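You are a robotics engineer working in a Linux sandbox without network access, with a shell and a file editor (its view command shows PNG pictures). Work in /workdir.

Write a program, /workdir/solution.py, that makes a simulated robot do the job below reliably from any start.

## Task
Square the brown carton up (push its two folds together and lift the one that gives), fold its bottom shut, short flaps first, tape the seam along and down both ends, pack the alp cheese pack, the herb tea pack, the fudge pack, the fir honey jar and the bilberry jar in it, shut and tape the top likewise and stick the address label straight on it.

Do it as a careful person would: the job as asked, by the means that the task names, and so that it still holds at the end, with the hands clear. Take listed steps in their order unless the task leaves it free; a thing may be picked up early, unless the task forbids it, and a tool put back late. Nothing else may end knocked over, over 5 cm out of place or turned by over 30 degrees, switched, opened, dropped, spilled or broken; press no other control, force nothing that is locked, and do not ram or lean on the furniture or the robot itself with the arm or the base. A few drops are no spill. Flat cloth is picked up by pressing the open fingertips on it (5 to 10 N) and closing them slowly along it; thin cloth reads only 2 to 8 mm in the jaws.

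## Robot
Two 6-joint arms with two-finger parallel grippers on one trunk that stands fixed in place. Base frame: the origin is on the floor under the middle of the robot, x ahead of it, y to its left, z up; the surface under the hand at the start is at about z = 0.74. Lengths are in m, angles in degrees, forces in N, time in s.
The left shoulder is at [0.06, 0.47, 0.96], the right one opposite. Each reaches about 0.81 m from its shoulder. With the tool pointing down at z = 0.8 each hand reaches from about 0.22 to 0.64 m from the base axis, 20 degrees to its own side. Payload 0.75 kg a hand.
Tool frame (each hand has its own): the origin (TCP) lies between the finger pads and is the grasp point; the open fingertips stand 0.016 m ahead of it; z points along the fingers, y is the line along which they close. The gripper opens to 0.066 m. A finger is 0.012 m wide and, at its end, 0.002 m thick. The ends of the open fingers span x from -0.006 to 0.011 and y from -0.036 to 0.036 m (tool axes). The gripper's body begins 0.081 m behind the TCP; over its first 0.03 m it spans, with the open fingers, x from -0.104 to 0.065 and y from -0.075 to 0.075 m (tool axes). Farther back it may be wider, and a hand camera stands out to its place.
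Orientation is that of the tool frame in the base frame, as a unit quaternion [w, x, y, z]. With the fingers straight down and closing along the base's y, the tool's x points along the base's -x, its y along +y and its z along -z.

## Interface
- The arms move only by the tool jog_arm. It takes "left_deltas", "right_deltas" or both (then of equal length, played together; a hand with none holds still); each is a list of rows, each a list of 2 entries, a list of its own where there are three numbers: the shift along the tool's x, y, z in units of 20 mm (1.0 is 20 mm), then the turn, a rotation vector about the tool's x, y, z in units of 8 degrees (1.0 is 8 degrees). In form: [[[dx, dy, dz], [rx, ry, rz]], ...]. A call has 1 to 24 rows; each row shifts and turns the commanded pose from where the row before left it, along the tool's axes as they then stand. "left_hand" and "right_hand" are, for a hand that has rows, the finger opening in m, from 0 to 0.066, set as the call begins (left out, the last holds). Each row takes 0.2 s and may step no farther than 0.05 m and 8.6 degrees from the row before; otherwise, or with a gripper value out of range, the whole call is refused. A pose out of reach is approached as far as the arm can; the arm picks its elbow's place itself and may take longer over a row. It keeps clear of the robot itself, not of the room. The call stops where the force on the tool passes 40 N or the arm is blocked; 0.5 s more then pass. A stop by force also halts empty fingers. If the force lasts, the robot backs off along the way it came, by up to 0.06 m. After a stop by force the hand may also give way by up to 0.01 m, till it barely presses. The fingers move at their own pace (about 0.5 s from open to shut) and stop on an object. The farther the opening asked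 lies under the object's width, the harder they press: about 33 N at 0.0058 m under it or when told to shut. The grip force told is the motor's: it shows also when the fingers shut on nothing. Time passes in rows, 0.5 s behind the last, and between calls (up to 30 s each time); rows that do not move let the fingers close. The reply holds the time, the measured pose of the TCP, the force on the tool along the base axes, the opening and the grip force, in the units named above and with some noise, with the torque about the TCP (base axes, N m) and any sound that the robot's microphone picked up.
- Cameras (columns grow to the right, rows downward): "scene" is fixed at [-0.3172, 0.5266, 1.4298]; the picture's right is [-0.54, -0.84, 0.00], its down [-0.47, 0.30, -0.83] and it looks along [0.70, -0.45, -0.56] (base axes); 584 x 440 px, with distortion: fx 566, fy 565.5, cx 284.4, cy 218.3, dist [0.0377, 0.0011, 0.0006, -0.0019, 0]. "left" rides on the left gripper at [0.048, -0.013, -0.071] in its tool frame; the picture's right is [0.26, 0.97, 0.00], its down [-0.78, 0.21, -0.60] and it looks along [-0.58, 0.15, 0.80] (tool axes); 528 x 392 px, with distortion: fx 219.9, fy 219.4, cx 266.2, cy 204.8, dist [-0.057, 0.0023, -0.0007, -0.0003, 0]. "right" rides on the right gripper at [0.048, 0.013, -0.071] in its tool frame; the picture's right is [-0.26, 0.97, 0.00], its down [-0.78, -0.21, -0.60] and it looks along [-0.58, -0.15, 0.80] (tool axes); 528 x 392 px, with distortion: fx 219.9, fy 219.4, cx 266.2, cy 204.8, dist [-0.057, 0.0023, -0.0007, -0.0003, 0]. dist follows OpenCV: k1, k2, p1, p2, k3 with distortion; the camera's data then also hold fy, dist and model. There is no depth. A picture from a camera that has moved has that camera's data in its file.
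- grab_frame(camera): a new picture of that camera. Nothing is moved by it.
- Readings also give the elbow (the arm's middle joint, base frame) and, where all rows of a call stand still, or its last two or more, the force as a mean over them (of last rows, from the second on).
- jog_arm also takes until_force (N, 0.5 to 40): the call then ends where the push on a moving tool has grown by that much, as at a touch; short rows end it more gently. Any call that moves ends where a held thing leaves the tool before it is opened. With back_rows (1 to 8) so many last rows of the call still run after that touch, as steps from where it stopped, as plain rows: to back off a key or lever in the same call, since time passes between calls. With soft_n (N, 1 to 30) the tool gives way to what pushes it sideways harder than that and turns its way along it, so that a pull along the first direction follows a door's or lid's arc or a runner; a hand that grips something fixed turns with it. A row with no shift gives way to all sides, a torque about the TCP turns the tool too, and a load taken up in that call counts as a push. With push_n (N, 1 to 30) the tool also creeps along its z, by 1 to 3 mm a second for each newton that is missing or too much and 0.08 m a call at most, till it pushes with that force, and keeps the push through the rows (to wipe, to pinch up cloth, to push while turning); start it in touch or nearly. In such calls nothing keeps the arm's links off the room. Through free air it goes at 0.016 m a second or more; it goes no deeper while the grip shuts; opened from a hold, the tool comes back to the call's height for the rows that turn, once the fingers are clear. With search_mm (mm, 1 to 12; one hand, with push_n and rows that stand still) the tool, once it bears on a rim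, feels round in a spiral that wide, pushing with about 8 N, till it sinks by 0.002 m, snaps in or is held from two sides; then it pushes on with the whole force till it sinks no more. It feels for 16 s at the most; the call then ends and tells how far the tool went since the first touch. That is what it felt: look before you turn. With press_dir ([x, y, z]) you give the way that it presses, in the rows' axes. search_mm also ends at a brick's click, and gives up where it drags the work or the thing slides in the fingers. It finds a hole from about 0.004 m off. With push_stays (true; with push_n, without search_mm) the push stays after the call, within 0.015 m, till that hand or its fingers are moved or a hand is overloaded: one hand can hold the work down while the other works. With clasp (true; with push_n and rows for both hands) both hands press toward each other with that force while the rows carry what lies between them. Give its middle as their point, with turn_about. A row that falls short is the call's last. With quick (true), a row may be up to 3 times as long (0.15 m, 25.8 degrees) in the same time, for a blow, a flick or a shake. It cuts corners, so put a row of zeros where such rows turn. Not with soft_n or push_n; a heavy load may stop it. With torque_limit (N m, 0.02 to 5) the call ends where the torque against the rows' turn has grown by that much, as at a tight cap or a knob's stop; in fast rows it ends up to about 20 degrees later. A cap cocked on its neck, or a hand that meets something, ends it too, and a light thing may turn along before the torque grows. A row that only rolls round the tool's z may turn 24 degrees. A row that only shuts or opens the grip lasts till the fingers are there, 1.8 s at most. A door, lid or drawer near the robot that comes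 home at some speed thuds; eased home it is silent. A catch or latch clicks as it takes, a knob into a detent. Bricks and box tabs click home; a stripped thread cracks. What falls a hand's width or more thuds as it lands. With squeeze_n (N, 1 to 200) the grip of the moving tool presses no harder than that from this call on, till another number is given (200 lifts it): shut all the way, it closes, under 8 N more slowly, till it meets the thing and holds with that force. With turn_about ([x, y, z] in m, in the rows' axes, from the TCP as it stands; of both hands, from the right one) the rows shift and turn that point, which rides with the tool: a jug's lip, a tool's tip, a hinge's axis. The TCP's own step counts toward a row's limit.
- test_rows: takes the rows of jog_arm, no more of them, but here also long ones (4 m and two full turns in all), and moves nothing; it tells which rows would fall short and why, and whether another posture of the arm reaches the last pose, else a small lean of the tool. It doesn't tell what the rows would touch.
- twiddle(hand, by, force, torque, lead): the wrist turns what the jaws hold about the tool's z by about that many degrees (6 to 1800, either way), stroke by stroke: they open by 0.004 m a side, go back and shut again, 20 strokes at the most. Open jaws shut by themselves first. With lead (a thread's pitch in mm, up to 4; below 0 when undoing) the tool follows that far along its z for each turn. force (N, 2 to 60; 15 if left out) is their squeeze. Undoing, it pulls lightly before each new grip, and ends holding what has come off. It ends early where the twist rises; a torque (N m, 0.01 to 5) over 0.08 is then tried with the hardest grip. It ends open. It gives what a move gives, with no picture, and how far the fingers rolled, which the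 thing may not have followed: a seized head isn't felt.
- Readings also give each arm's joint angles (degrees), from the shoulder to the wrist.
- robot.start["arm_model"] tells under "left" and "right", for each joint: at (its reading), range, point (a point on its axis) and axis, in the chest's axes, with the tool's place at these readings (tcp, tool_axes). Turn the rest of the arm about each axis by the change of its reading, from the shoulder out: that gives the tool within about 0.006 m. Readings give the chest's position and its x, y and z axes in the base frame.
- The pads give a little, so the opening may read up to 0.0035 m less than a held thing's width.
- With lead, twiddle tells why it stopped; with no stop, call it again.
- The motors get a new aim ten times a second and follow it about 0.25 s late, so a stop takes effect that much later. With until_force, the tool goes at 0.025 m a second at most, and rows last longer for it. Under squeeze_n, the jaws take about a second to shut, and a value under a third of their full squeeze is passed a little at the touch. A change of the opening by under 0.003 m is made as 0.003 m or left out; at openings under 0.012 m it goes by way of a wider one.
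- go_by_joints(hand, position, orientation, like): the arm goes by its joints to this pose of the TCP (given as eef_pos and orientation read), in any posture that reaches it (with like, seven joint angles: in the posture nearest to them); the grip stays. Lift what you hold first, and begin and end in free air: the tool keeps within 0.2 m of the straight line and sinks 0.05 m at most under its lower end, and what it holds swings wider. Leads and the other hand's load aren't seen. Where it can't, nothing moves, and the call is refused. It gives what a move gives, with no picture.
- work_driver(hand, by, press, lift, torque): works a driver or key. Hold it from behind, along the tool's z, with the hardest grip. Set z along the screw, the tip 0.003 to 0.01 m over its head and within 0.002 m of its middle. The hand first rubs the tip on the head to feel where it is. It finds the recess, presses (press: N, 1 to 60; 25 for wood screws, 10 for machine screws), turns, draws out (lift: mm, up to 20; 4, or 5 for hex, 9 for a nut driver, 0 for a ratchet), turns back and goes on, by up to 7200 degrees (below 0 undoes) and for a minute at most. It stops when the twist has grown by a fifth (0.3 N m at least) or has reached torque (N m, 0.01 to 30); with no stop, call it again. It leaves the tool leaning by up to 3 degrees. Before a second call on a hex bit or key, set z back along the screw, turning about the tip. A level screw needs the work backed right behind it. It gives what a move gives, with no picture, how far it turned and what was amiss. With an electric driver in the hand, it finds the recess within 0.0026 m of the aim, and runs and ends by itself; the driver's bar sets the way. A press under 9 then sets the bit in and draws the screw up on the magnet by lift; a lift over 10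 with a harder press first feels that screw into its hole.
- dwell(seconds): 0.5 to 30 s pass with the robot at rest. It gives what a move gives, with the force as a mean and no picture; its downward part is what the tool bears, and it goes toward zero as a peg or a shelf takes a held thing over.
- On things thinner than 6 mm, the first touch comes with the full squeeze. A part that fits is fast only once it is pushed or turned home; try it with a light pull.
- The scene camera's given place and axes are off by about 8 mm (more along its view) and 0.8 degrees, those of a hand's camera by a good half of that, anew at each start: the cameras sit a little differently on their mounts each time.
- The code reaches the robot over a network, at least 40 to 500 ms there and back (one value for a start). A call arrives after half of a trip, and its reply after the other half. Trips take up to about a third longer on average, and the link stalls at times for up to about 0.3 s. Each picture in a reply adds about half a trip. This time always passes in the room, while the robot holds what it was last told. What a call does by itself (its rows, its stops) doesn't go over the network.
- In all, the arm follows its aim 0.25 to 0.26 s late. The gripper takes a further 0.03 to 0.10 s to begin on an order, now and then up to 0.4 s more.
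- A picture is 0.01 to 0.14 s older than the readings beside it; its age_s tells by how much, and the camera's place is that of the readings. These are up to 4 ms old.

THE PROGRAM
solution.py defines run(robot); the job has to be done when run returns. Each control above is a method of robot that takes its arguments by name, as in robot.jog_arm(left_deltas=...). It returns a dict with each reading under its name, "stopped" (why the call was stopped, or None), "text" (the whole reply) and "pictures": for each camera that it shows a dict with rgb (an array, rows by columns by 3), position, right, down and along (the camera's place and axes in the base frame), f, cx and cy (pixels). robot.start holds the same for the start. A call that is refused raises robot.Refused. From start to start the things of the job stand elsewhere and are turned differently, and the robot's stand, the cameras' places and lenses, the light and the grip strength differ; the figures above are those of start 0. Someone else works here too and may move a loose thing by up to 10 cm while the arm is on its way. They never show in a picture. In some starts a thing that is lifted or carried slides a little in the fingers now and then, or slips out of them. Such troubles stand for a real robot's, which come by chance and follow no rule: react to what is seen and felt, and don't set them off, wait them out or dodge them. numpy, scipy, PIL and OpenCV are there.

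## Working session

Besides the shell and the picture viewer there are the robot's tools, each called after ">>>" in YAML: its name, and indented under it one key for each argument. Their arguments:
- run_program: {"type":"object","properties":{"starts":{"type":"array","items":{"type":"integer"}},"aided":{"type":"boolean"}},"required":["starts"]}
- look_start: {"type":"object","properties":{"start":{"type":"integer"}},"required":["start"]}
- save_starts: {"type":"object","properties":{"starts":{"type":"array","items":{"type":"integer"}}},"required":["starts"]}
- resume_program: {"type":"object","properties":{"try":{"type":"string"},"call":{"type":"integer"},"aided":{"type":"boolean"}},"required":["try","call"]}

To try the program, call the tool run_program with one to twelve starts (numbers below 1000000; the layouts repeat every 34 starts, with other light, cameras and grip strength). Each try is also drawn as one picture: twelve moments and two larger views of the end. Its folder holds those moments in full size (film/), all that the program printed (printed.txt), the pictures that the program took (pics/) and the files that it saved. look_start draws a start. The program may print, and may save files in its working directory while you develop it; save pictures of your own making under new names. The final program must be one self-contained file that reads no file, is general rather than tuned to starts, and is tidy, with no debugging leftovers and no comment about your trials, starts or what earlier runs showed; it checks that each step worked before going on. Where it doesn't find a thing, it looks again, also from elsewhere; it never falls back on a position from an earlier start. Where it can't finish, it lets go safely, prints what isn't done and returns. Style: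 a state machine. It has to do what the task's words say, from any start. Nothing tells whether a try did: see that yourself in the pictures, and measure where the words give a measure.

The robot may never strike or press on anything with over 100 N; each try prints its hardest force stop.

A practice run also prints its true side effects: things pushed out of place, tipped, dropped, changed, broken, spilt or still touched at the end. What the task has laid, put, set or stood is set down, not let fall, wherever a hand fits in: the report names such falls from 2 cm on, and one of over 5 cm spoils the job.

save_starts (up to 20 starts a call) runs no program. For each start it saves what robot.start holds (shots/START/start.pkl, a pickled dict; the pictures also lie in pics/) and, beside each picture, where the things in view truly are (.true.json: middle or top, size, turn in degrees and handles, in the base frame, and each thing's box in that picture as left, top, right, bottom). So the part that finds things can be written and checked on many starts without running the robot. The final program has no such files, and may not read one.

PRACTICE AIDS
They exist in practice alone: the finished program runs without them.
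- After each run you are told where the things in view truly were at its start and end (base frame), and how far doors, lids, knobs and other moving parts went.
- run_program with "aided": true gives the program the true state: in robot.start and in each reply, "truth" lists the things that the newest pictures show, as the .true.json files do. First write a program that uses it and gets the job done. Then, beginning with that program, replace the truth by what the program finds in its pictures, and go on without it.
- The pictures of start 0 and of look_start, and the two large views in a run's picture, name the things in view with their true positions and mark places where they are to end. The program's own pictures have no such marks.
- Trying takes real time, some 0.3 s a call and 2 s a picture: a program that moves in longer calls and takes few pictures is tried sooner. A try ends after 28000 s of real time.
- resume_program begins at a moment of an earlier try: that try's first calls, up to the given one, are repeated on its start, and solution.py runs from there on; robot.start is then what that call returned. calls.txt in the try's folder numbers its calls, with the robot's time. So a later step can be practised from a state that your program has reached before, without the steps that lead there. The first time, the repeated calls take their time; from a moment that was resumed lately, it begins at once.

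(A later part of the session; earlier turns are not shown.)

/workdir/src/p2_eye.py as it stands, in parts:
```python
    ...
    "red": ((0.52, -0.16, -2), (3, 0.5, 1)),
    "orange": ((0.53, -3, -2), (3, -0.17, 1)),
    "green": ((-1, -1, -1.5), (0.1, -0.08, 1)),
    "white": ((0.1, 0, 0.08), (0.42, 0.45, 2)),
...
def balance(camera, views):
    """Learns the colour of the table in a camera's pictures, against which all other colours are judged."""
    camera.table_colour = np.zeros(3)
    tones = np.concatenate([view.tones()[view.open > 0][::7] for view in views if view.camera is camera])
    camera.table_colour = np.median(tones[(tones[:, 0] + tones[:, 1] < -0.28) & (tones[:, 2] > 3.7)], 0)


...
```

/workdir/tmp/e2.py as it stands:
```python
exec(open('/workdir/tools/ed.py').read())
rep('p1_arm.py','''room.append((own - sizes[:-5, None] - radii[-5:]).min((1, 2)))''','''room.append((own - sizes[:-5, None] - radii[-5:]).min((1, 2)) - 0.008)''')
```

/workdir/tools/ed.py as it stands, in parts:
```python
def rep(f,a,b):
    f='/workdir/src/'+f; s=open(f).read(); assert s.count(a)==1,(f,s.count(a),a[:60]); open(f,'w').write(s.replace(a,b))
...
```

```bash
cd /workdir; cat > tmp/e1.py <<'E'
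exec(open('/workdir/tools/ed.py').read())
rep('p2_eye.py','''    "orange": ((0.53, -3, -2), (3, -0.17, 1)),
''','')
rep('p2_eye.py','tones[:, 1] < -0.28','tones[:, 1] < -0.24')
E
python3 tmp/e1.py; cat src/p5_setup.py
```

```text
# ---------------------------------------------------------------- setting the carton up

PLATE = 0.18                # how far the robot's base plate reaches over the table
STANDING, SITTING = HINGES[1] + FLAP, 0.058     # the height of the carton's middle, on open flaps and on shut ones
BOTTOM_PLACE, TOP_PLACE = vec(0.355, -0.05, 153), vec(0.365, 0.005, 155)
FOLD_TRIES = (-0.002, 14), (-0.004, 19), (0, 19), (-0.003, 24), (-0.001, 24)      # the right finger's height, and the squeeze
RAISED = 72                 # from this angle on the walls can be bent by pressing on their top corner
ROLLS = (0, 180)
FLAP_GRIPS = list(itertools.product(range(-60, 61, 6), ROLLS))
LEG = 0.054                 # how far the tape runs down either end
WALL = END + ROLLER_RADIUS  # where the roller runs along an end
GUN_WEIGHT = 5
GUN_GAP = 0.046             # the opening with which the hand goes round the gun's handle
GUN_DROOP = 51              # the gun turns in the jaws by its own weight, till its handle meets the palm
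GUN_BALLS = vec((0, 0, 0.014, 0.016), (0, 0, 0.044, 0.016), (-0.03, 0.015, 0.029, 0.033), (-0.065, 0.03, 0.029, 0.033),
                *[(*(ROLL + 0.025 * heading(a))[:2], 0.029, 0.037) for a in (0, 90, 180, 270)],
                (-0.17, 0.035, 0.015, 0.02), (-0.17, 0.06, 0.015, 0.02))


def left_fold(flat, shear):
    """Where the left fold is pushed to as the walls rise, which keeps the right one within reach."""
    return FOLD - np.interp(shear, (54, 64, 84), (0, 0.25, 1)) * np.clip(flat[1, 3] + 0.095, 0, 0.095)


def left_at_fold(flat, shear, fold, along, lean, swing, roll):
    """The shut hand's fingertips push the left fold, and the wall just above it once that is steep."""
    axes = leaning(np.interp(shear, (30, 70), (lean, 42)), 90 + swing) @ spin(Z, roll)
    up = np.interp(shear, (42, 54, 74), (0, 0.007, 0.012))
    return flat @ at_tip(vec(along, fold + 0.002 + 0.4 * up - up * cos(shear), up), axes)


def right_at_fold(flat, shear, fold, along, swing, late_swing, roll, lean):
    """The open hand's outer finger bears on the right fold, in the notch that opens between its two walls."""
    axes = leaning(np.interp(shear, (5, 15, 20, 75), (lean, 15, 15, 38)), np.interp(shear, (30, 90), (swing, late_swing)) - 90)
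    edge = vec(along, fold - 0.24 - 0.17 * cos(shear), 0.004 + 0.17 * sin(shear))
    return flat @ at_tip(edge + OPEN / 2 * axes[:, 1] * np.sign(axes[2, 1]), axes @ spin(Z, roll))


def fold_ways(flat, lean=15):
    """For either hand: its way while the carton is squared as a function of its options, those, and its opening."""
    def way(hand, stages):
        return lambda *option: [hand(flat, *stages[0], *option) @ pose(-0.05 * Z)] + [hand(flat, *stage, *option) for stage in stages]

    stages = [(shear, left_fold(flat, shear)) for shear in (2, 30, 54, 64, 84, 110, 137)]
    return [(way(left_at_fold, [(2, FOLD + 0.008)] + stages[:-2]),
             list(itertools.product((0, -0.025, 0.025), (35, 26, 18), (0, -20, 20), ROLLS)), 0),
            (way(right_at_fold, [(0, FOLD - 0.008)] + stages),
             list(itertools.product((0, -0.018, 0.018), (0, -15, 15, -28), (0, -20), ROLLS, [lean])), OPEN)]


def carrying(frames, slant, roll):
    """The left hand before the carton's flap at +y, then on it as the carton goes through some frames."""
    grip = pose((0, HALF_WIDTH, HINGES[1] + 0.072), spin(Y, slant) @ axes_from(-Z, Y) @ spin(Z, roll))
    return [frames[0] @ grip @ pose(-0.05 * Z)] + [frame @ grip for frame in frames]


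def grip_dislike(slant, _):
    """Slanted far, the gripper's body nudges the flap next to the one it takes."""
    return abs(slant) / 100 + 1.2 * (abs(slant) > 50)


def standing_up(start, goal, early=0):
    """The frames through which the lying carton is turned onto its end. Some of its turn about the upright may come early."""
    yaw, turn = azimuth(-start[:3, 2]), azimuth(-goal[:3, 1]) - azimuth(-start[:3, 2])
    stages = [(0, 0, 0, 0), (15, 0.1, 0, 0.01), (28, 0.2, 0.07, 0.02), (40, 0.3, 0.15, 0.03), (53, 0.42, 0.3, 0.04),
              (65, 0.55, 0.45, 0.05), (85, 0.8, 0.8, 0.045), (90, 1, 1, 0.035), (90, 1, 1, 0)]
    return [pose((*(start[:2, 3] + moved * (goal - start)[:2, 3]), TABLE + lift + STANDING * sin(pitch) + SIDE * cos(pitch)),
                 spin(Z, yaw + turned * turn + (1 - turned) * early * (pitch > 0)) @ spin(Y, pitch) @ LYING)
            for pitch, moved, turned, lift in stages]


def squared(flat):
    """The frame in which the carton comes to lie as it is squared."""
    centre = carry(flat, (left_fold(flat, 90) - 0.12) * Y)
    return lying((*centre[:2], azimuth(flat[:3, 0])), 90)


def outline(low, high, frame):
    """Points round the foot of a cuboid."""
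    sides = np.linspace(vec(*low[:2]), vec(*high[:2]), 15)
    points = [(x, y) for x in sides[:, 0] for y in sides[[0, -1], 1]] + [(x, y) for x in sides[[0, -1], 0] for y in sides[:, 1]]
    return carry(frame, np.c_[points, np.full(len(points), 0.005)])


def flat_outline(place):
    return outline((-STANDING, -FOLD), (STANDING, FOLD), on_table(*place))


def room(points, blocks):
    return min(block.distance(points).min() for block in blocks)


def effort(move):
    """The trouble of moving a thing over the table."""
    return 0.5 * move.any() + 8 * np.linalg.norm(move * (1, 1, 0.003))


def crowding(outlines, blocks):
    """For each of some outlines, a cost that grows as it comes close to any of some blocks."""
    return 3 * np.maximum(1 - np.min([block.distance(outlines).min(-1) for block in blocks], 0) / 0.03, 0) ** 2


def gun_room(gun):
    """The room that the lying tape gun takes up, with that of the hand that takes it."""
    return gun.blocks + [Block.spanning((-0.225, -0.044, 0), (-0.125, 0.113, 0.2), gun.frame)]


def gun_grip(place, roll=180):
    """The hand round the lying tape gun's handle. In a deeper grip the gun would swing aside when it is pressed on."""
    return on_table(*place) @ pose((-0.196, 0.0345, 0.03), spin(Z, roll) @ DOWN)


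def gun_in_hand(droop=GUN_DROOP, shift=(0, 0, 0)):
    grip = np.linalg.inv(on_table(0, 0, 0)) @ gun_grip((0, 0, 0))
    return pose(vec(0.002, 0, 0.006) + shift, spin(Y, -droop)) @ np.linalg.inv(grip)


def roller_at(along, up, tilt):
    """The gun's frame in the carton's, with its roller over the seam, up above the top, and its handle tilted ahead."""
    return pose((along, 0, TOP + up), spin(Y, tilt) @ np.column_stack([-Z, -X, Y])) @ pose(-ROLLER)


def wrist_flex(tilt):
    """How far the roller runs beside where the motors tell, as the loaded wrist gives."""
    return np.interp(tilt, (0, 50, 58, 63), (0.001, 0.004, 0.008, 0.016))


def footprints(frames):
    """Points round the foot of the standing carton, for each of some frames."""
    frames = np.array(frames)
    points = outline((-END, -SIDE), (END, SIDE), np.eye(4)) @ np.swapaxes(frames[:, :3, :3], 1, 2) + frames[:, None, :3, 3]
    return points * (1, 1, 0) + (TABLE + 0.005) * Z


class SetUp(Cell):
    """The steps that turn the flat carton into a box that stands with its bottom up."""

    gun_home = None         # the tape gun where it belongs
    upright = False         # whether the carton has been turned over onto its taped bottom

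    def squaring_cost(self, arm, place, blocks):
        way, options, gap = fold_ways(on_table(*place))[self.arms.index(arm)]
        return self.rate(arm, [way(*option) for option in options], blocks, gap=gap)[0].min()

    def squaring_place(self):
        """The nearest place for the flat carton at which it can be squared, once the tape gun is out of the way."""
        raised = vec(*itertools.product((-STANDING, STANDING), (-0.19, 0.23), (0.09,)))
        blocks, but_gun = self.blocks(carton=False), self.blocks(self.gun, carton=False)
        moves = vec(*itertools.product(np.arange(-6, 15, 2) / 100, np.arange(-4, 5) / 100, range(-32, 33, 8)))
        best, least, wanted = self.flat, np.inf, min(room(flat_outline(self.flat), blocks) - 0.002, 0.004)
        goal = self.work_place()

        def standing_cost(place):
            frames = standing_up(squared(on_table(*place - 4 * Z)), goal)
            costs = self.rate(self.left, [carrying(frames, *grip) for grip in FLAP_GRIPS], [], gap=0.04)[0]
            return np.min(3 * costs + [grip_dislike(*grip) for grip in FLAP_GRIPS])

        for move in sorted(moves, key=effort):
            place = self.flat + move
            corners = carry(on_table(*place), raised)
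            if effort(move) > least:
                break
            if (corners[:, 0].min() > PLATE + 0.012 and place[0] > self.edge + 0.06 and abs(place[2]) < 32
                    and room(corners, self.fixed) > 0.005
                    and all(room(flat_outline(self.flat + share * move), but_gun) > wanted for share in (1, 0.5))):
                cost = (effort(move) + 30 * max(wanted - room(flat_outline(place), blocks), 0)
                        + sum(self.squaring_cost(arm, place, but_gun) for arm in self.arms) + standing_cost(place))
                if cost < least:
                    best, least = place, cost
        return best

    def gun_place(self, hindrance=lambda gun: 0):
        """The nearest place for the tape gun at which it can be taken for taping and is not much in the way."""
        others, (frames, costs) = self.blocks(self.gun), self.work_places()
        outlines, turning = footprints(frames), vec((max(0.37, self.edge + 0.08), -0.01, TABLE + 0.005))
        moves = vec(*itertools.product(np.arange(-8, 9, 2) / 100, np.arange(-8, 9) / 100, range(-40, 41, 8)))
        best, least = self.gun.place, np.inf
        for move in sorted(moves, key=effort):
            if effort(move) > least:
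                break
            gun = self.gun.moved(move)
            foot = placed(gun.frame, GUN)[:, 0] * (1, 1, 0) + (TABLE + 0.005) * Z
            if not self.in_reach(gun) or move.any() and (
                    room(np.vstack([foot, carry(gun.frame, [0.015 * X])]), others) < 0.012
                    or foot[:, 0].min() < max(PLATE + 0.01, self.edge - 0.03)):
                continue
            cost = effort(move) + 25 * max(0.16 - room(turning, gun.blocks), 0) + self.cramped(gun)
            if cost < least:
                cost += hindrance(gun) + 2 * np.min(costs + crowding(outlines, gun_room(gun)))
            if cost < least:
                best, least = gun.place, cost
        return best

    def in_reach(self, gun):
        """Whether the wrist turns far enough to take the tape gun as it is held for taping."""
        q, margin = self.right.joints(gun_grip(gun.place))
        return margin > 3 and q[5] < 0

    def cramped(self, gun):
        """A cost that grows as the hand that takes the tape gun comes close to the label feeder."""
        balls = self.right.hand_balls(GUN_GAP, NO_LOAD)
        clear = self.label.block.distance(carry(gun_grip(gun.place), balls[:, :3])) - balls[:, 3]
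        return 2 * max(1 - clear.min() / 0.012, 0) ** 2

    def homes(self):
        """The tape gun at places close enough to where it belongs, each with a cost."""
        others = self.blocks(self.gun, carton=False)
        for move in vec(*itertools.product((0, 0.014), (0, -0.012, -0.024, 0.012), range(-24, 25, 4))):
            gun = self.gun_home.moved(move)
            if room(carry(gun.frame, [0.015 * X, ROLL + 0.055 * Y]) * (1, 1, 0) + TABLE * Z, others) > 0.01 or not move.any():
                yield gun, 0.4 * np.sum((move / (0.024, 0.024, 24)) ** 2) + self.cramped(gun)

    def find_gun(self):
        """Looks at the tape gun. Where somebody else has moved it, its home moves along."""
        last = self.gun.block.frame[:2, 3]
        self.find_thing(self.gun, self.right, 0.26)
        moved = self.gun.block.frame[:2, 3] - last
        if np.linalg.norm(moved) > 0.035 and not self.gun.slipped:
            self.gun_home = self.gun_home.moved(vec(*moved, 0))
        self.gun.slipped = False

    def shift_gun(self, place):
        if (place != self.gun.place).any():
            self.take_gun(0)
            self.body.move({self.right: gun_grip(place, 0)}, step=0.008, turn=2.5)
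            self.gun.place = place
            self.leave_gun()

    def take_gun(self, roll):
        gun = self.gun
        self.approach({self.right: gun_grip(gun.place, roll)}, {self.right: GUN_GAP}, {self.right: 0.09 * Z},
                      lambda: self.confirm_thing(gun))
        self.body.grip(self.right, 0, squeeze_n=200)
        if not self.holds_gun():
            raise Trouble("the tape gun's handle is not in the hand")

    def holds_gun(self):
        return 0.013 < self.body.opening(self.right) < 0.027

    def leave_gun(self):
        self.body.grip(self.right, GUN_GAP)
        self.body.move({self.right: shifted(self.right.target, 0.09 * Z)})
        self.find_thing(self.gun, self.right, 0.26)

    def drag_flat(self, place):
        """Presses the open fingertips on the flat carton and draws it to a place."""
        starts, ends = {}, {}
        for arm in self.arms:
            def way(along, across, roll):
                hand = at_tip(vec(along, -across * arm.mirror, 0.017), spin(Z, roll) @ DOWN)
                return [on_table(*at) @ hand for at in (self.flat, place + 0.12 * (place - self.flat))]

            options = itertools.product((0.02, -0.03, -0.09), (0.11, 0.15), (0, -60 * arm.mirror))
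            starts[arm], ends[arm] = way(*self.choose(arm, way, options, self.blocks(carton=False),
                                                      lambda along, *_: 3 * abs(along), gap=0.04))
        self.approach(starts, {arm: 0.04 for arm in self.arms}, {arm: 0.05 * Z for arm in self.arms}, self.confirm_carton)
        gone = self.body.feel({arm: -Z for arm in self.arms}, 0.02)
        self.body.stay(*self.arms, push={arm: -10 * Z for arm in self.arms})
        self.body.move({arm: shifted(ends[arm], gone[arm]) for arm in self.arms}, step=0.006, turn=1.5)
        self.body.move({arm: shifted(arm.where, 0.05 * Z) for arm in self.arms}, push={arm: 0 * Z for arm in self.arms})
        self.flat = place

    def make_room(self):
        """Shifts the tape gun and the flat carton where they would be in the way of squaring."""
        self.gun_home = self.gun_home or self.gun.moved(np.zeros(3))
        self.find_gun()
        self.find_lying()
        if self.carton and self.carton.shear > RAISED:
            return "true_up"
        place, others = self.flat if self.carton else self.squaring_place(), self.blocks(self.gun, carton=False)

        def hindrance(gun):
            if room(flat_outline(place), gun.blocks) < 0.01 and (self.carton or (gun.place != self.gun.place).any()):
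                return np.inf
            return self.squaring_cost(self.right, place, gun.blocks + others) - free

        free = self.squaring_cost(self.right, place, others)
        self.shift_gun(self.gun_place(hindrance))
        for _ in range(2):
            if not self.carton and np.any(np.abs(place - self.flat) > (0.009, 0.009, 4)):
                self.drag_flat(place)
                self.find_lying()

    def square(self):
        """Pushes the folds together and lifts the right one till the walls stand, then sets their creases.

        A carton that has sprung half open is first pressed down with the right hand's inner finger,
        which brings its fold level with the outer one.
        """
        body, left, right = self.body, self.left, self.right
        sprung = self.carton.shear if self.carton else 0
        flat, blocks, options, opened = on_table(*self.flat), self.blocks(carton=False), {}, 5 if sprung else 2
        for arm, (way, choices, gap) in zip(self.arms, fold_ways(flat, 4 if sprung else 15)):
            liked = vec(options.get(left, choices[0])[0], choices[0][1] - 9 * (self.attempt % 2), choices[0][2])
            options[arm] = self.choose(arm, way, choices, blocks,
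                                       lambda *option: np.abs(option[:3] - liked) @ (12, 0.01, 0.005), gap=gap)
        inward = {arm: arm.mirror * flat[:3, 1] for arm in self.arms}
        errors = {arm: 0 * Z for arm in self.arms}
        say(options.values())

        def hands(shear, out=0.0, up=(0, 0)):
            return {arm: shifted(way(flat, shear, left_fold(flat, shear), *options[arm]), errors[arm] - out * inward[arm] + lift * Z)
                    for arm, way, lift in zip(self.arms, (left_at_fold, right_at_fold), up)}

        def squeeze(force, shear=0):
            return {left: (force + 2 * (shear > 54)) * inward[left] - 2 * Z,
                    right: force * (cos(0.41 * shear) * inward[right] - sin(0.41 * shear) * Z)}

        def edge_in(out, up, force):
            """The left fingertips slide over the table, and are raised a little where they stick on it."""
            for _ in range(3):
                body.move(hands(opened, out, (0, up)), step=0.003, rest=2, push=squeeze(force, opened))
                if body.force(left)[2] < 13:
                    break
                say('stuck', body.force(left))
                errors[left] += 0.0012 * Z
                body.move(hands(opened, out + 0.005, (0, up)), step=0.004, rest=0)

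        def touch(higher):
            for out, up in (0.014, 0.005), (0.01, 0.003), (0.006, 0.001):
                edge_in(out, higher + up, 0)
                body.settle(right)
            say('right high', (right.where - right.target)[2, 3])
            if (right.where - right.target)[2, 3] > 0.003:
                body.trim(right)
            edge_in(0, higher, 1)
            body.stay(left, right, rows=3, rest=2, push=squeeze(7, opened))
            ahead = {arm: (arm.where - arm.target)[:3, 3] @ inward[arm] for arm in self.arms}
            say('ahead', *ahead.values(), right.tip)
            if sum(ahead.values()) > 0.01:
                raise Trouble("a finger missed its fold")
            for arm in self.arms:
                errors[arm] += np.clip(ahead[arm], -0.008, 0.008) * inward[arm]

        def gives(higher, hardest):
            touch(higher)
            body.move(hands(opened, 0, (0, higher + 0.01)), step=0.004, push=squeeze(9))
            body.stay(left, right, rows=2, rest=2, push=squeeze(hardest))
            for shear, force in (15, hardest - 2), (30, 8):
                body.move(hands(shear), step=0.012, rest=2, push=squeeze(force, shear))
            lag = sum((arm.target - arm.where)[:3, 3] @ inward[arm] for arm in self.arms)
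            say('lag', round(lag, 4), wall())
            if lag < -0.014:
                raise Trouble("a finger slipped off its fold")
            if lag > 0.007:
                body.move(hands(opened), step=0.012, push=squeeze(5))
                body.move(hands(opened, 0.008), rows=3, push=squeeze(0))
            return lag <= 0.007

        def stands_alone(press):
            """Whether the right finger, pressing the carton on the table, keeps it open as the left hand gives way."""
            for out, down, more in (0, 0, 0), (0.018, 0.008, 3):
                body.move({left: shifted(hands(84)[left], -out * inward[left] - down * Z), right: right.target}, step=0.006,
                          rows=3, rest=2, push={left: 0 * Z, right: inward[right] - (press + more) * Z})
                say('press', press + more, body.force(right))
                if body.force(right)[2] < 8.5:
                    return False
            return True

        starts = hands(opened, 0.008, (0.003, -0.007))
        if sprung:
            flattening = [right_at_fold(flat, shear, FOLD - 0.016, *options[right]) for shear in np.linspace(sprung, opened, 6)]
            starts[right] = flattening[0]
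        self.approach(starts, {left: 0, right: OPEN}, {arm: -0.07 * starts[arm][:3, 2] for arm in self.arms},
                      self.confirm_carton, 0.012)
        if sprung:
            body.move({right: flattening}, step=0.012)
        for arm, gone in body.feel({left: -Z} if sprung else {left: -Z, right: -Z}, 0.016).items():
            errors[arm] += gone + 0.003 * Z
        say('table', *errors.values())
        if max(errors[left][2], errors[right][2]) > 0.0055:
            raise Trouble("a finger came down on the carton")
        if not any(gives(*way) for way in FOLD_TRIES[self.attempt:self.attempt + 2]):
            raise Trouble("the folds do not give")
        for shear, force in (42, 6), (54, 4), (64, 4), (74, 3), (84, 3):
            body.move(hands(shear), step=0.012, rest=0, push=squeeze(force, shear))
        if not any(stands_alone(press) for press in (6, 9, 12, 15, 18)):
            body.move({arm: [hands(shear)[arm] for shear in (74, 64, 54, 42, 30)] for arm in self.arms}, step=0.012, push=squeeze(2))
            raise Trouble("the carton does not stay under the finger")
        body.move({left: [shifted(left.target, up * Z - out * inward[left]) for out, up in ((0.004, 0.004), (0.012, 0.058))]}, step=0.01)
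        self.carton = Carton(squared(flat))
        self.travel({left: RESTING})
        if body.force(right)[2] < 5:
            raise Trouble("the carton has slipped from under the finger")
        self.bend_walls(lambda shear: hands(shear)[right], 84, 137, 24)

    def bend_walls(self, hand, start, extreme, hold):
        """Leads the top corner on past square and keeps it there for some rows, while the creases take a set."""
        self.body.move({self.right: [hand(shear) for shear in np.linspace(start, extreme, 5)[1:]]}, step=0.012,
                       rest=hold, push={self.right: max(self.right.push[2], -8) * Z})
        back = [shifted(hand(90 + share * (extreme - 90)), up * Z)
                for share, up in ((0.68, 0.001), (0.35, 0.003), (0.05, 0.012), (-0.15, 0.04))]
        self.body.move({self.right: back}, step=0.015, push={self.right: 0 * Z})

    def true_up(self):
        """Bends the walls again, one way or the other, till they stand square by themselves."""
        right = self.right
        for hold in 40, 80, 0:
            self.find_lying()
            opened, flat = self.carton.shear if self.carton else 0, on_table(*self.flat)
            if opened <= RAISED:
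                raise Trouble("the walls have sunk back", then="make_room")
            if abs(opened - 92) < (3.5 if hold and not self.attempt else 6 + self.attempt):
                return
            if not hold:
                raise Trouble("the walls do not stay square")
            extreme = 137 if opened < 90 else 50

            def hand(shear, *option):
                return right_at_fold(flat, shear, FOLD + 0.008, *option) @ pose(-0.003 * Z)

            option = self.choose(right, lambda *option: [hand(shear, *option) for shear in np.linspace(opened, extreme, 4)],
                                 fold_ways(flat)[1][1], self.blocks(carton=False), lambda along, *_: 20 * abs(along), gap=OPEN)
            self.travel({self.left: RESTING})
            self.approach({right: shifted(hand(opened, *option), 0.005 * Z)}, {right: OPEN}, {right: 0.04 * Z}, self.confirm_carton)
            self.body.move({right: hand(opened, *option)}, rows=4, push={right: -6 * Z})
            self.bend_walls(lambda shear: hand(shear, *option), opened, extreme, hold)
            self.carton.shear = 90

    def taping_costs(self, frames):
        """How hard it is for the right arm to tape a carton in each of some frames."""
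        stages = [(-WALL - 0.04, -0.02, 0), (-WALL, -LEG, -3), (0, 0.012, 15), (0.152, 0.012, 58), (WALL, -0.012, 63),
                  (WALL, -LEG, 63), (WALL + 0.04, -0.01, 40), (WALL + 0.02, 0.05, 25)]
        guns = np.array(frames)[:, None] @ np.array([shifted(roller_at(*stage), -1.45 * wrist_flex(stage[2]) * Y) for stage in stages])
        grips = [gun_in_hand(GUN_DROOP + more) for more in (-4, 4)] if self.held is None else [self.held]
        hands = guns[:, int(self.held is not None):, None] @ np.linalg.inv(grips)
        margins = self.right.joints(hands.reshape(-1, 4, 4))[1].reshape(len(guns), -1).min(1)
        balls = GUN_BALLS[:, :3] @ np.swapaxes(guns[..., :3, :3], -1, -2) + guns[..., None, :3, 3]
        clear = np.min([(block.distance(balls) - GUN_BALLS[:, 3]).min((1, 2))
                        for block in self.blocks(self.gun, carton=False) + ROBOT_BLOCKS], 0)
        return np.maximum(1 - margins / 10, 0) ** 2 + np.maximum(1 - clear / 0.015, 0) ** 2

    def standing_costs(self, frames):
        """How bad some frames are for the carton to stand in, the tape gun's place apart."""
        return (crowding(footprints(frames), self.blocks(self.gun, carton=False))
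                + np.maximum((self.edge + 0.09 - np.array(frames)[:, 0, 3]) / 0.025, 0) ** 2)

    def work_places(self):
        """Frames in which the carton stands near the middle and is easy to tape, and how much worse each is than the best."""
        wanted, height = (TOP_PLACE, SITTING) if self.upright else (BOTTOM_PLACE, STANDING)
        places = vec(*itertools.product(np.arange(33, 44) / 100, np.arange(-10, 9) / 100, range(140, 165, 5)))
        frames = pose(np.c_[places[:, :2], np.full(len(places), TABLE + height)], spin(Z, places[:, 2]))
        costs = self.taping_costs(frames) + self.standing_costs(frames) + np.linalg.norm((places - wanted) * (6, 4, 0.015), axis=1)
        costs -= costs.min()
        return frames[costs < 3], costs[costs < 3]

    def work_place(self):
        """The frame in which the carton is to be worked on. It leaves room to take the tape gun and to put it back."""
        frames, costs = self.work_places()
        outlines = footprints(frames)
        if self.upright:
            costs += np.min([cost + crowding(outlines, gun_room(gun)) for gun, cost in self.homes()], 0).clip(0, 1.5)
        return frames[np.argmin(costs + crowding(outlines, gun_room(self.gun)))]

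    def carry_carton(self, *courses):
        """Takes the carton by its flap at +y, leads it through the frames of the first course that is easy, and sets it down."""
        body, left = self.body, self.left
        self.travel({self.right: RESTING})
        course, *grip = self.choose(left, lambda course, *grip: carrying(courses[course], *grip),
                                    [(course, *grip) for course in range(len(courses)) for grip in FLAP_GRIPS],
                                    self.blocks(carton=False), lambda course, *grip: 0.6 * course + grip_dislike(*grip),
                                    gap=0.04, other=self.right.balls(RESTING))
        frames, poses = courses[course], carrying(courses[course], *grip)
        say('carry', course, grip)
        self.approach({left: poses[1]}, {left: 0.04}, {left: (poses[0] - poses[1])[:3, 3]}, self.confirm_carton)
        body.grip(left, 0, squeeze_n=200)
        if not 0.0005 < body.opening(left) < 0.006:
            raise Trouble("the flap is not in the hand")
        try:
            body.move({left: poses[2:4]}, step=0.015, turn=4, rest=0, push={left: 1.5 * Z})
            body.move({left: poses[4:-1]}, step=0.015, turn=4, rest=3)
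        finally:
            self.carton.frame = frames[np.argmin(np.linalg.norm(np.array(poses[1:])[:, :3, 3] - left.where[:3, 3], axis=1))]
        body.move({left: shifted(poses[-1], 0.003 * Z)}, step=0.006, rest=2, push={left: 0 * Z})
        body.grip(left, 0.03)
        body.move({left: shifted(left.target @ pose(-0.06 * Z), 0.02 * Z)}, step=0.015)

    def stand_up(self):
        """Takes the lying carton by its uppermost bottom flap and stands it on its other end."""
        goal = self.work_place()
        self.carry_carton(*(standing_up(self.carton.frame, goal, early) for early in (0, 10, 20)))
        self.carton = Carton(goal, self.carton.shear)
        self.inspect(0.025)

    def find_fallen(self):
        """After a mishap, finds out how the carton has come to rest, and names the state to go on with."""
        centre, seam = self.carton.frame[:2, 3], 130 + wrap(azimuth(self.carton.frame[:3, 0]) - 130, 180)
        guesses = [("true_up", Carton(lying((*centre, self.flat[2] + turn), 90))) for turn in (0, 60)]
        guesses += [("fold_short_flaps", Carton(on_table(*centre, yaw) @ pose(STANDING * Z))) for yaw in (seam, 140)]
        state, self.carton = self.likeliest(guesses)
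        if state == "true_up":
            self.flat = flat_of(self.carton)
        return state
```

```bash
cd /workdir; head -24 runs/098_start138/printed.txt | cut -c1-220; ls runs/098_start138/ runs/098_start138/film
```

```text
[0 0s] survey
[40 62s] gather
[40 62s] make_room
[43 78s] thing tape gun [0.619 -0.252 12.312] ([0.46, -0.234, 0.769], 12.0)
[47 82s] flat [0.408 0.043 11 ] 0.63
[47 82s] box [0.408 0.042 0.746] az 101 sh 3 [0 -1 0 1] sup 0.92 | true [0.402 0.033 0.739] az 101 up -0.28 bW178 lW2 rW2
[47 82s] box [0.408 0.043 0.745] az 101 sh 2 [0 -2 0 1] sup 0.92 | true [0.402 0.033 0.739] az 101 up -0.28 bW178 lW2 rW2
[51 99s] confirm tape gun [-0.001 0 ] 0.83 387
[59 113s] thing tape gun [0.614 -0.307 4.568] ([0.458, -0.269, 0.769], 4.0)
[63 117s] confirm carton [-0 -0.002] 0.74 180
[77 137s] flat [0.447 0.053 18.839] 0.83
[77 137s] square
[77 137s] dict_values([(0, 35, 20, 0), (0, -15, -20, 0, 15)])
[81 143s] confirm carton [0 -0.001] 0.88 242
[89 155s] table [0 0 0] [0 0 -0.001]
[92 160s] stuck [-14.7 12.9 23.1]
[94 163s] right high 0.0002808877953593969
[95 165s] stuck [-14.5 12.1 19.4]
[98 169s] ahead 0.00016138824439944718 -0.0011143133000576868 [0.513 -0.11 0.757]
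[102 176s] lag 0.0001 31.1
[108 184s] press 6 [6.4 1.6 8.3]
[109 186s] press 9 [6.8 0.1 10.1]
[110 188s] press 12 [5.4 -0.8 12.9]
[116 215s] true_up
runs/098_start138/:
calls.txt
extra.pkl
film
film.png
log.pkl
pics
printed.txt
shots.pkl
snap_0.pkl
snap_116.pkl
snap_124.pkl
snap_131.pkl
snap_135.pkl
snap_142.pkl
snap_146.pkl
snap_153.pkl
snap_157.pkl
snap_164.pkl
snap_168.pkl
snap_169.pkl
snap_40.pkl
snap_77.pkl
solution.py

runs/098_start138/film:
00_0s.png
01_19s.png
02_42s.png
03_78s.png
04_100s.png
05_118s.png
06_144s.png
07_180s.png
08_219s.png
09_272s.png
10_324s.png
11_365s.png
```

```bash
cd /workdir; cat tmp/q.py; python3 tmp/q.py 098_start138 100 117 right; python3 tmp/q.py 098_start138 105 116 left; cat tools/track.py | head -30
```

```text
import sys,pickle,numpy as np
np.set_printoptions(precision=3,suppress=True,linewidth=250)
L=pickle.load(open(f'/workdir/runs/{sys.argv[1]}/log.pkl','rb')); a,b=int(sys.argv[2]),int(sys.argv[3]); h=sys.argv[4]
for e in L:
    if a<=e['n']<=b:
        print(e['n'],f"{e['t']:.0f}",np.array(e[h]['pos']),np.round(e[h]['q']).astype(int),'F',np.round(e[h]['F']).astype(int),f"g{e[h]['gap']*1000:.0f}",(e['stopped'] or '')[:70],e['heard'] or '')
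100 172 [ 0.511 -0.119  0.78 ] [34 52  0 62 13 60 21] F [ 11 -15  -2] g66  
101 174 [ 0.509 -0.117  0.808] [34 50  0 61 13 64 22] F [  4 -15  -1] g66  
102 176 [ 0.504 -0.101  0.853] [34 46  0 60 17 67 22] F [ 2 -9  2] g66  
103 178 [ 0.495 -0.082  0.884] [35 43  0 61 22 66 23] F [ 8 -2  2] g66  
104 179 [ 0.487 -0.06   0.908] [36 42  0 60 26 65 24] F [ 2 -5  1] g66  
105 180 [ 0.483 -0.057  0.927] [36 38  0 63 30 63 22] F [6 0 4] g66  
106 181 [ 0.485 -0.065  0.938] [34 36  0 67 35 61 18] F [6 1 4] g66  
107 183 [ 0.488 -0.071  0.944] [33 35  0 68 36 61 17] F [5 1 3] g66  
108 184 [ 0.489 -0.075  0.944] [32 35  0 69 36 61 17] F [6 2 8] g65  
109 186 [ 0.49  -0.079  0.943] [32 34  0 70 36 60 17] F [ 7  0 10] g65  
110 188 [ 0.49  -0.082  0.942] [32 34  0 70 36 61 17] F [ 5 -1 13] g64  
111 191 [ 0.49  -0.082  0.942] [32 34  0 70 36 61 17] F [ 4 -2 11] g65  
112 197 [ 0.489 -0.083  0.942] [32 34  0 70 36 61 17] F [ 4 -2 11] g65  
113 202 [ 0.489 -0.083  0.942] [32 34  0 70 36 61 17] F [ 3 -2 13] g65  
114 207 [0.441 0.05  0.865] [47 51  0 52 29 55 33] F [-3 -7  2] g66  
115 211 [0.441 0.051 0.865] [47 51  0 52 29 55 33] F [-3 -5  2] g66  
116 215 [ 0.489 -0.071  0.982] [33 34  0 63 34 66 22] F [ 2  2 -2] g66  
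117 218 [ 0.449 -0.108  1.064] [31 28  0 57 34 86 35] F [ 0 -1 -2] g66  
105 180 [0.387 0.234 0.768] [ 29  26   0 136 146  27 105] F [-4  7  1] g0  
106 181 [0.397 0.203 0.769] [ 33  28   0 132 149  24 107] F [-4  7  1] g0  
107 183 [0.408 0.17  0.769] [ 36  30   0 125 151  20 108] F [-3  6  0] g0  
108 184 [0.409 0.171 0.769] [ 37  30   0 125 151  20 108] F [ 1  1 -1] g0  
109 186 [0.409 0.171 0.769] [ 36  30   0 125 151  20 108] F [0 2 0] g0  
110 188 [0.401 0.19  0.76 ] [ 34  30   0 129 151  23 106] F [ 1 -1  1] g0  
111 191 [0.397 0.201 0.818] [ 33  19   0 132 134  17 123] F [ 3 -2 -3] g0  
112 197 [0.364 0.225 0.942] [ 18   6   0 120  56  58  64] F [ 0  0 -4] g0  
113 202 [0.327 0.398 1.04 ] [ 14 -15   0 110   2  85  15] F [ 0  0 -4] g0  
114 207 [0.328 0.398 1.042] [ 14 -16   0 110   1  85  15] F [ 1  0 -1] g0  
115 211 [0.328 0.398 1.043] [ 14 -16   0 110   1  85  15] F [ 1 -1 -1] g0  
116 215 [0.328 0.398 1.044] [ 14 -16   0 110   1  86  15] F [ 1  0 -2] g0  
"""track.py run name : where a thing truly was whenever that changed"""
import sys,pickle,numpy as np
L=pickle.load(open(f'/workdir/runs/{sys.argv[1]}/log.pkl','rb'))+pickle.load(open(f'/workdir/runs/{sys.argv[1]}/shots.pkl','rb')); last=None; out=[]
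a,b=map(int,sys.argv[3:5]) if len(sys.argv)>3 else (0,9999)
for e in sorted(L,key=lambda e:e['n']):
    for t in e['truth'] or []:
        if t['name']==sys.argv[2] and a<=e['n']<=b:
            now=np.r_[t['centre'],t.get('yaw',0)/1000]
            if last is None or np.abs(now-last).max()>0.004: out.append(f"{e['n']}:{(now*1000).round().astype(int).tolist()}{' t%d'%t['tilt'] if t.get('tilt') else ''}".replace(', ',' ')); last=now
print(*out[:40])
```

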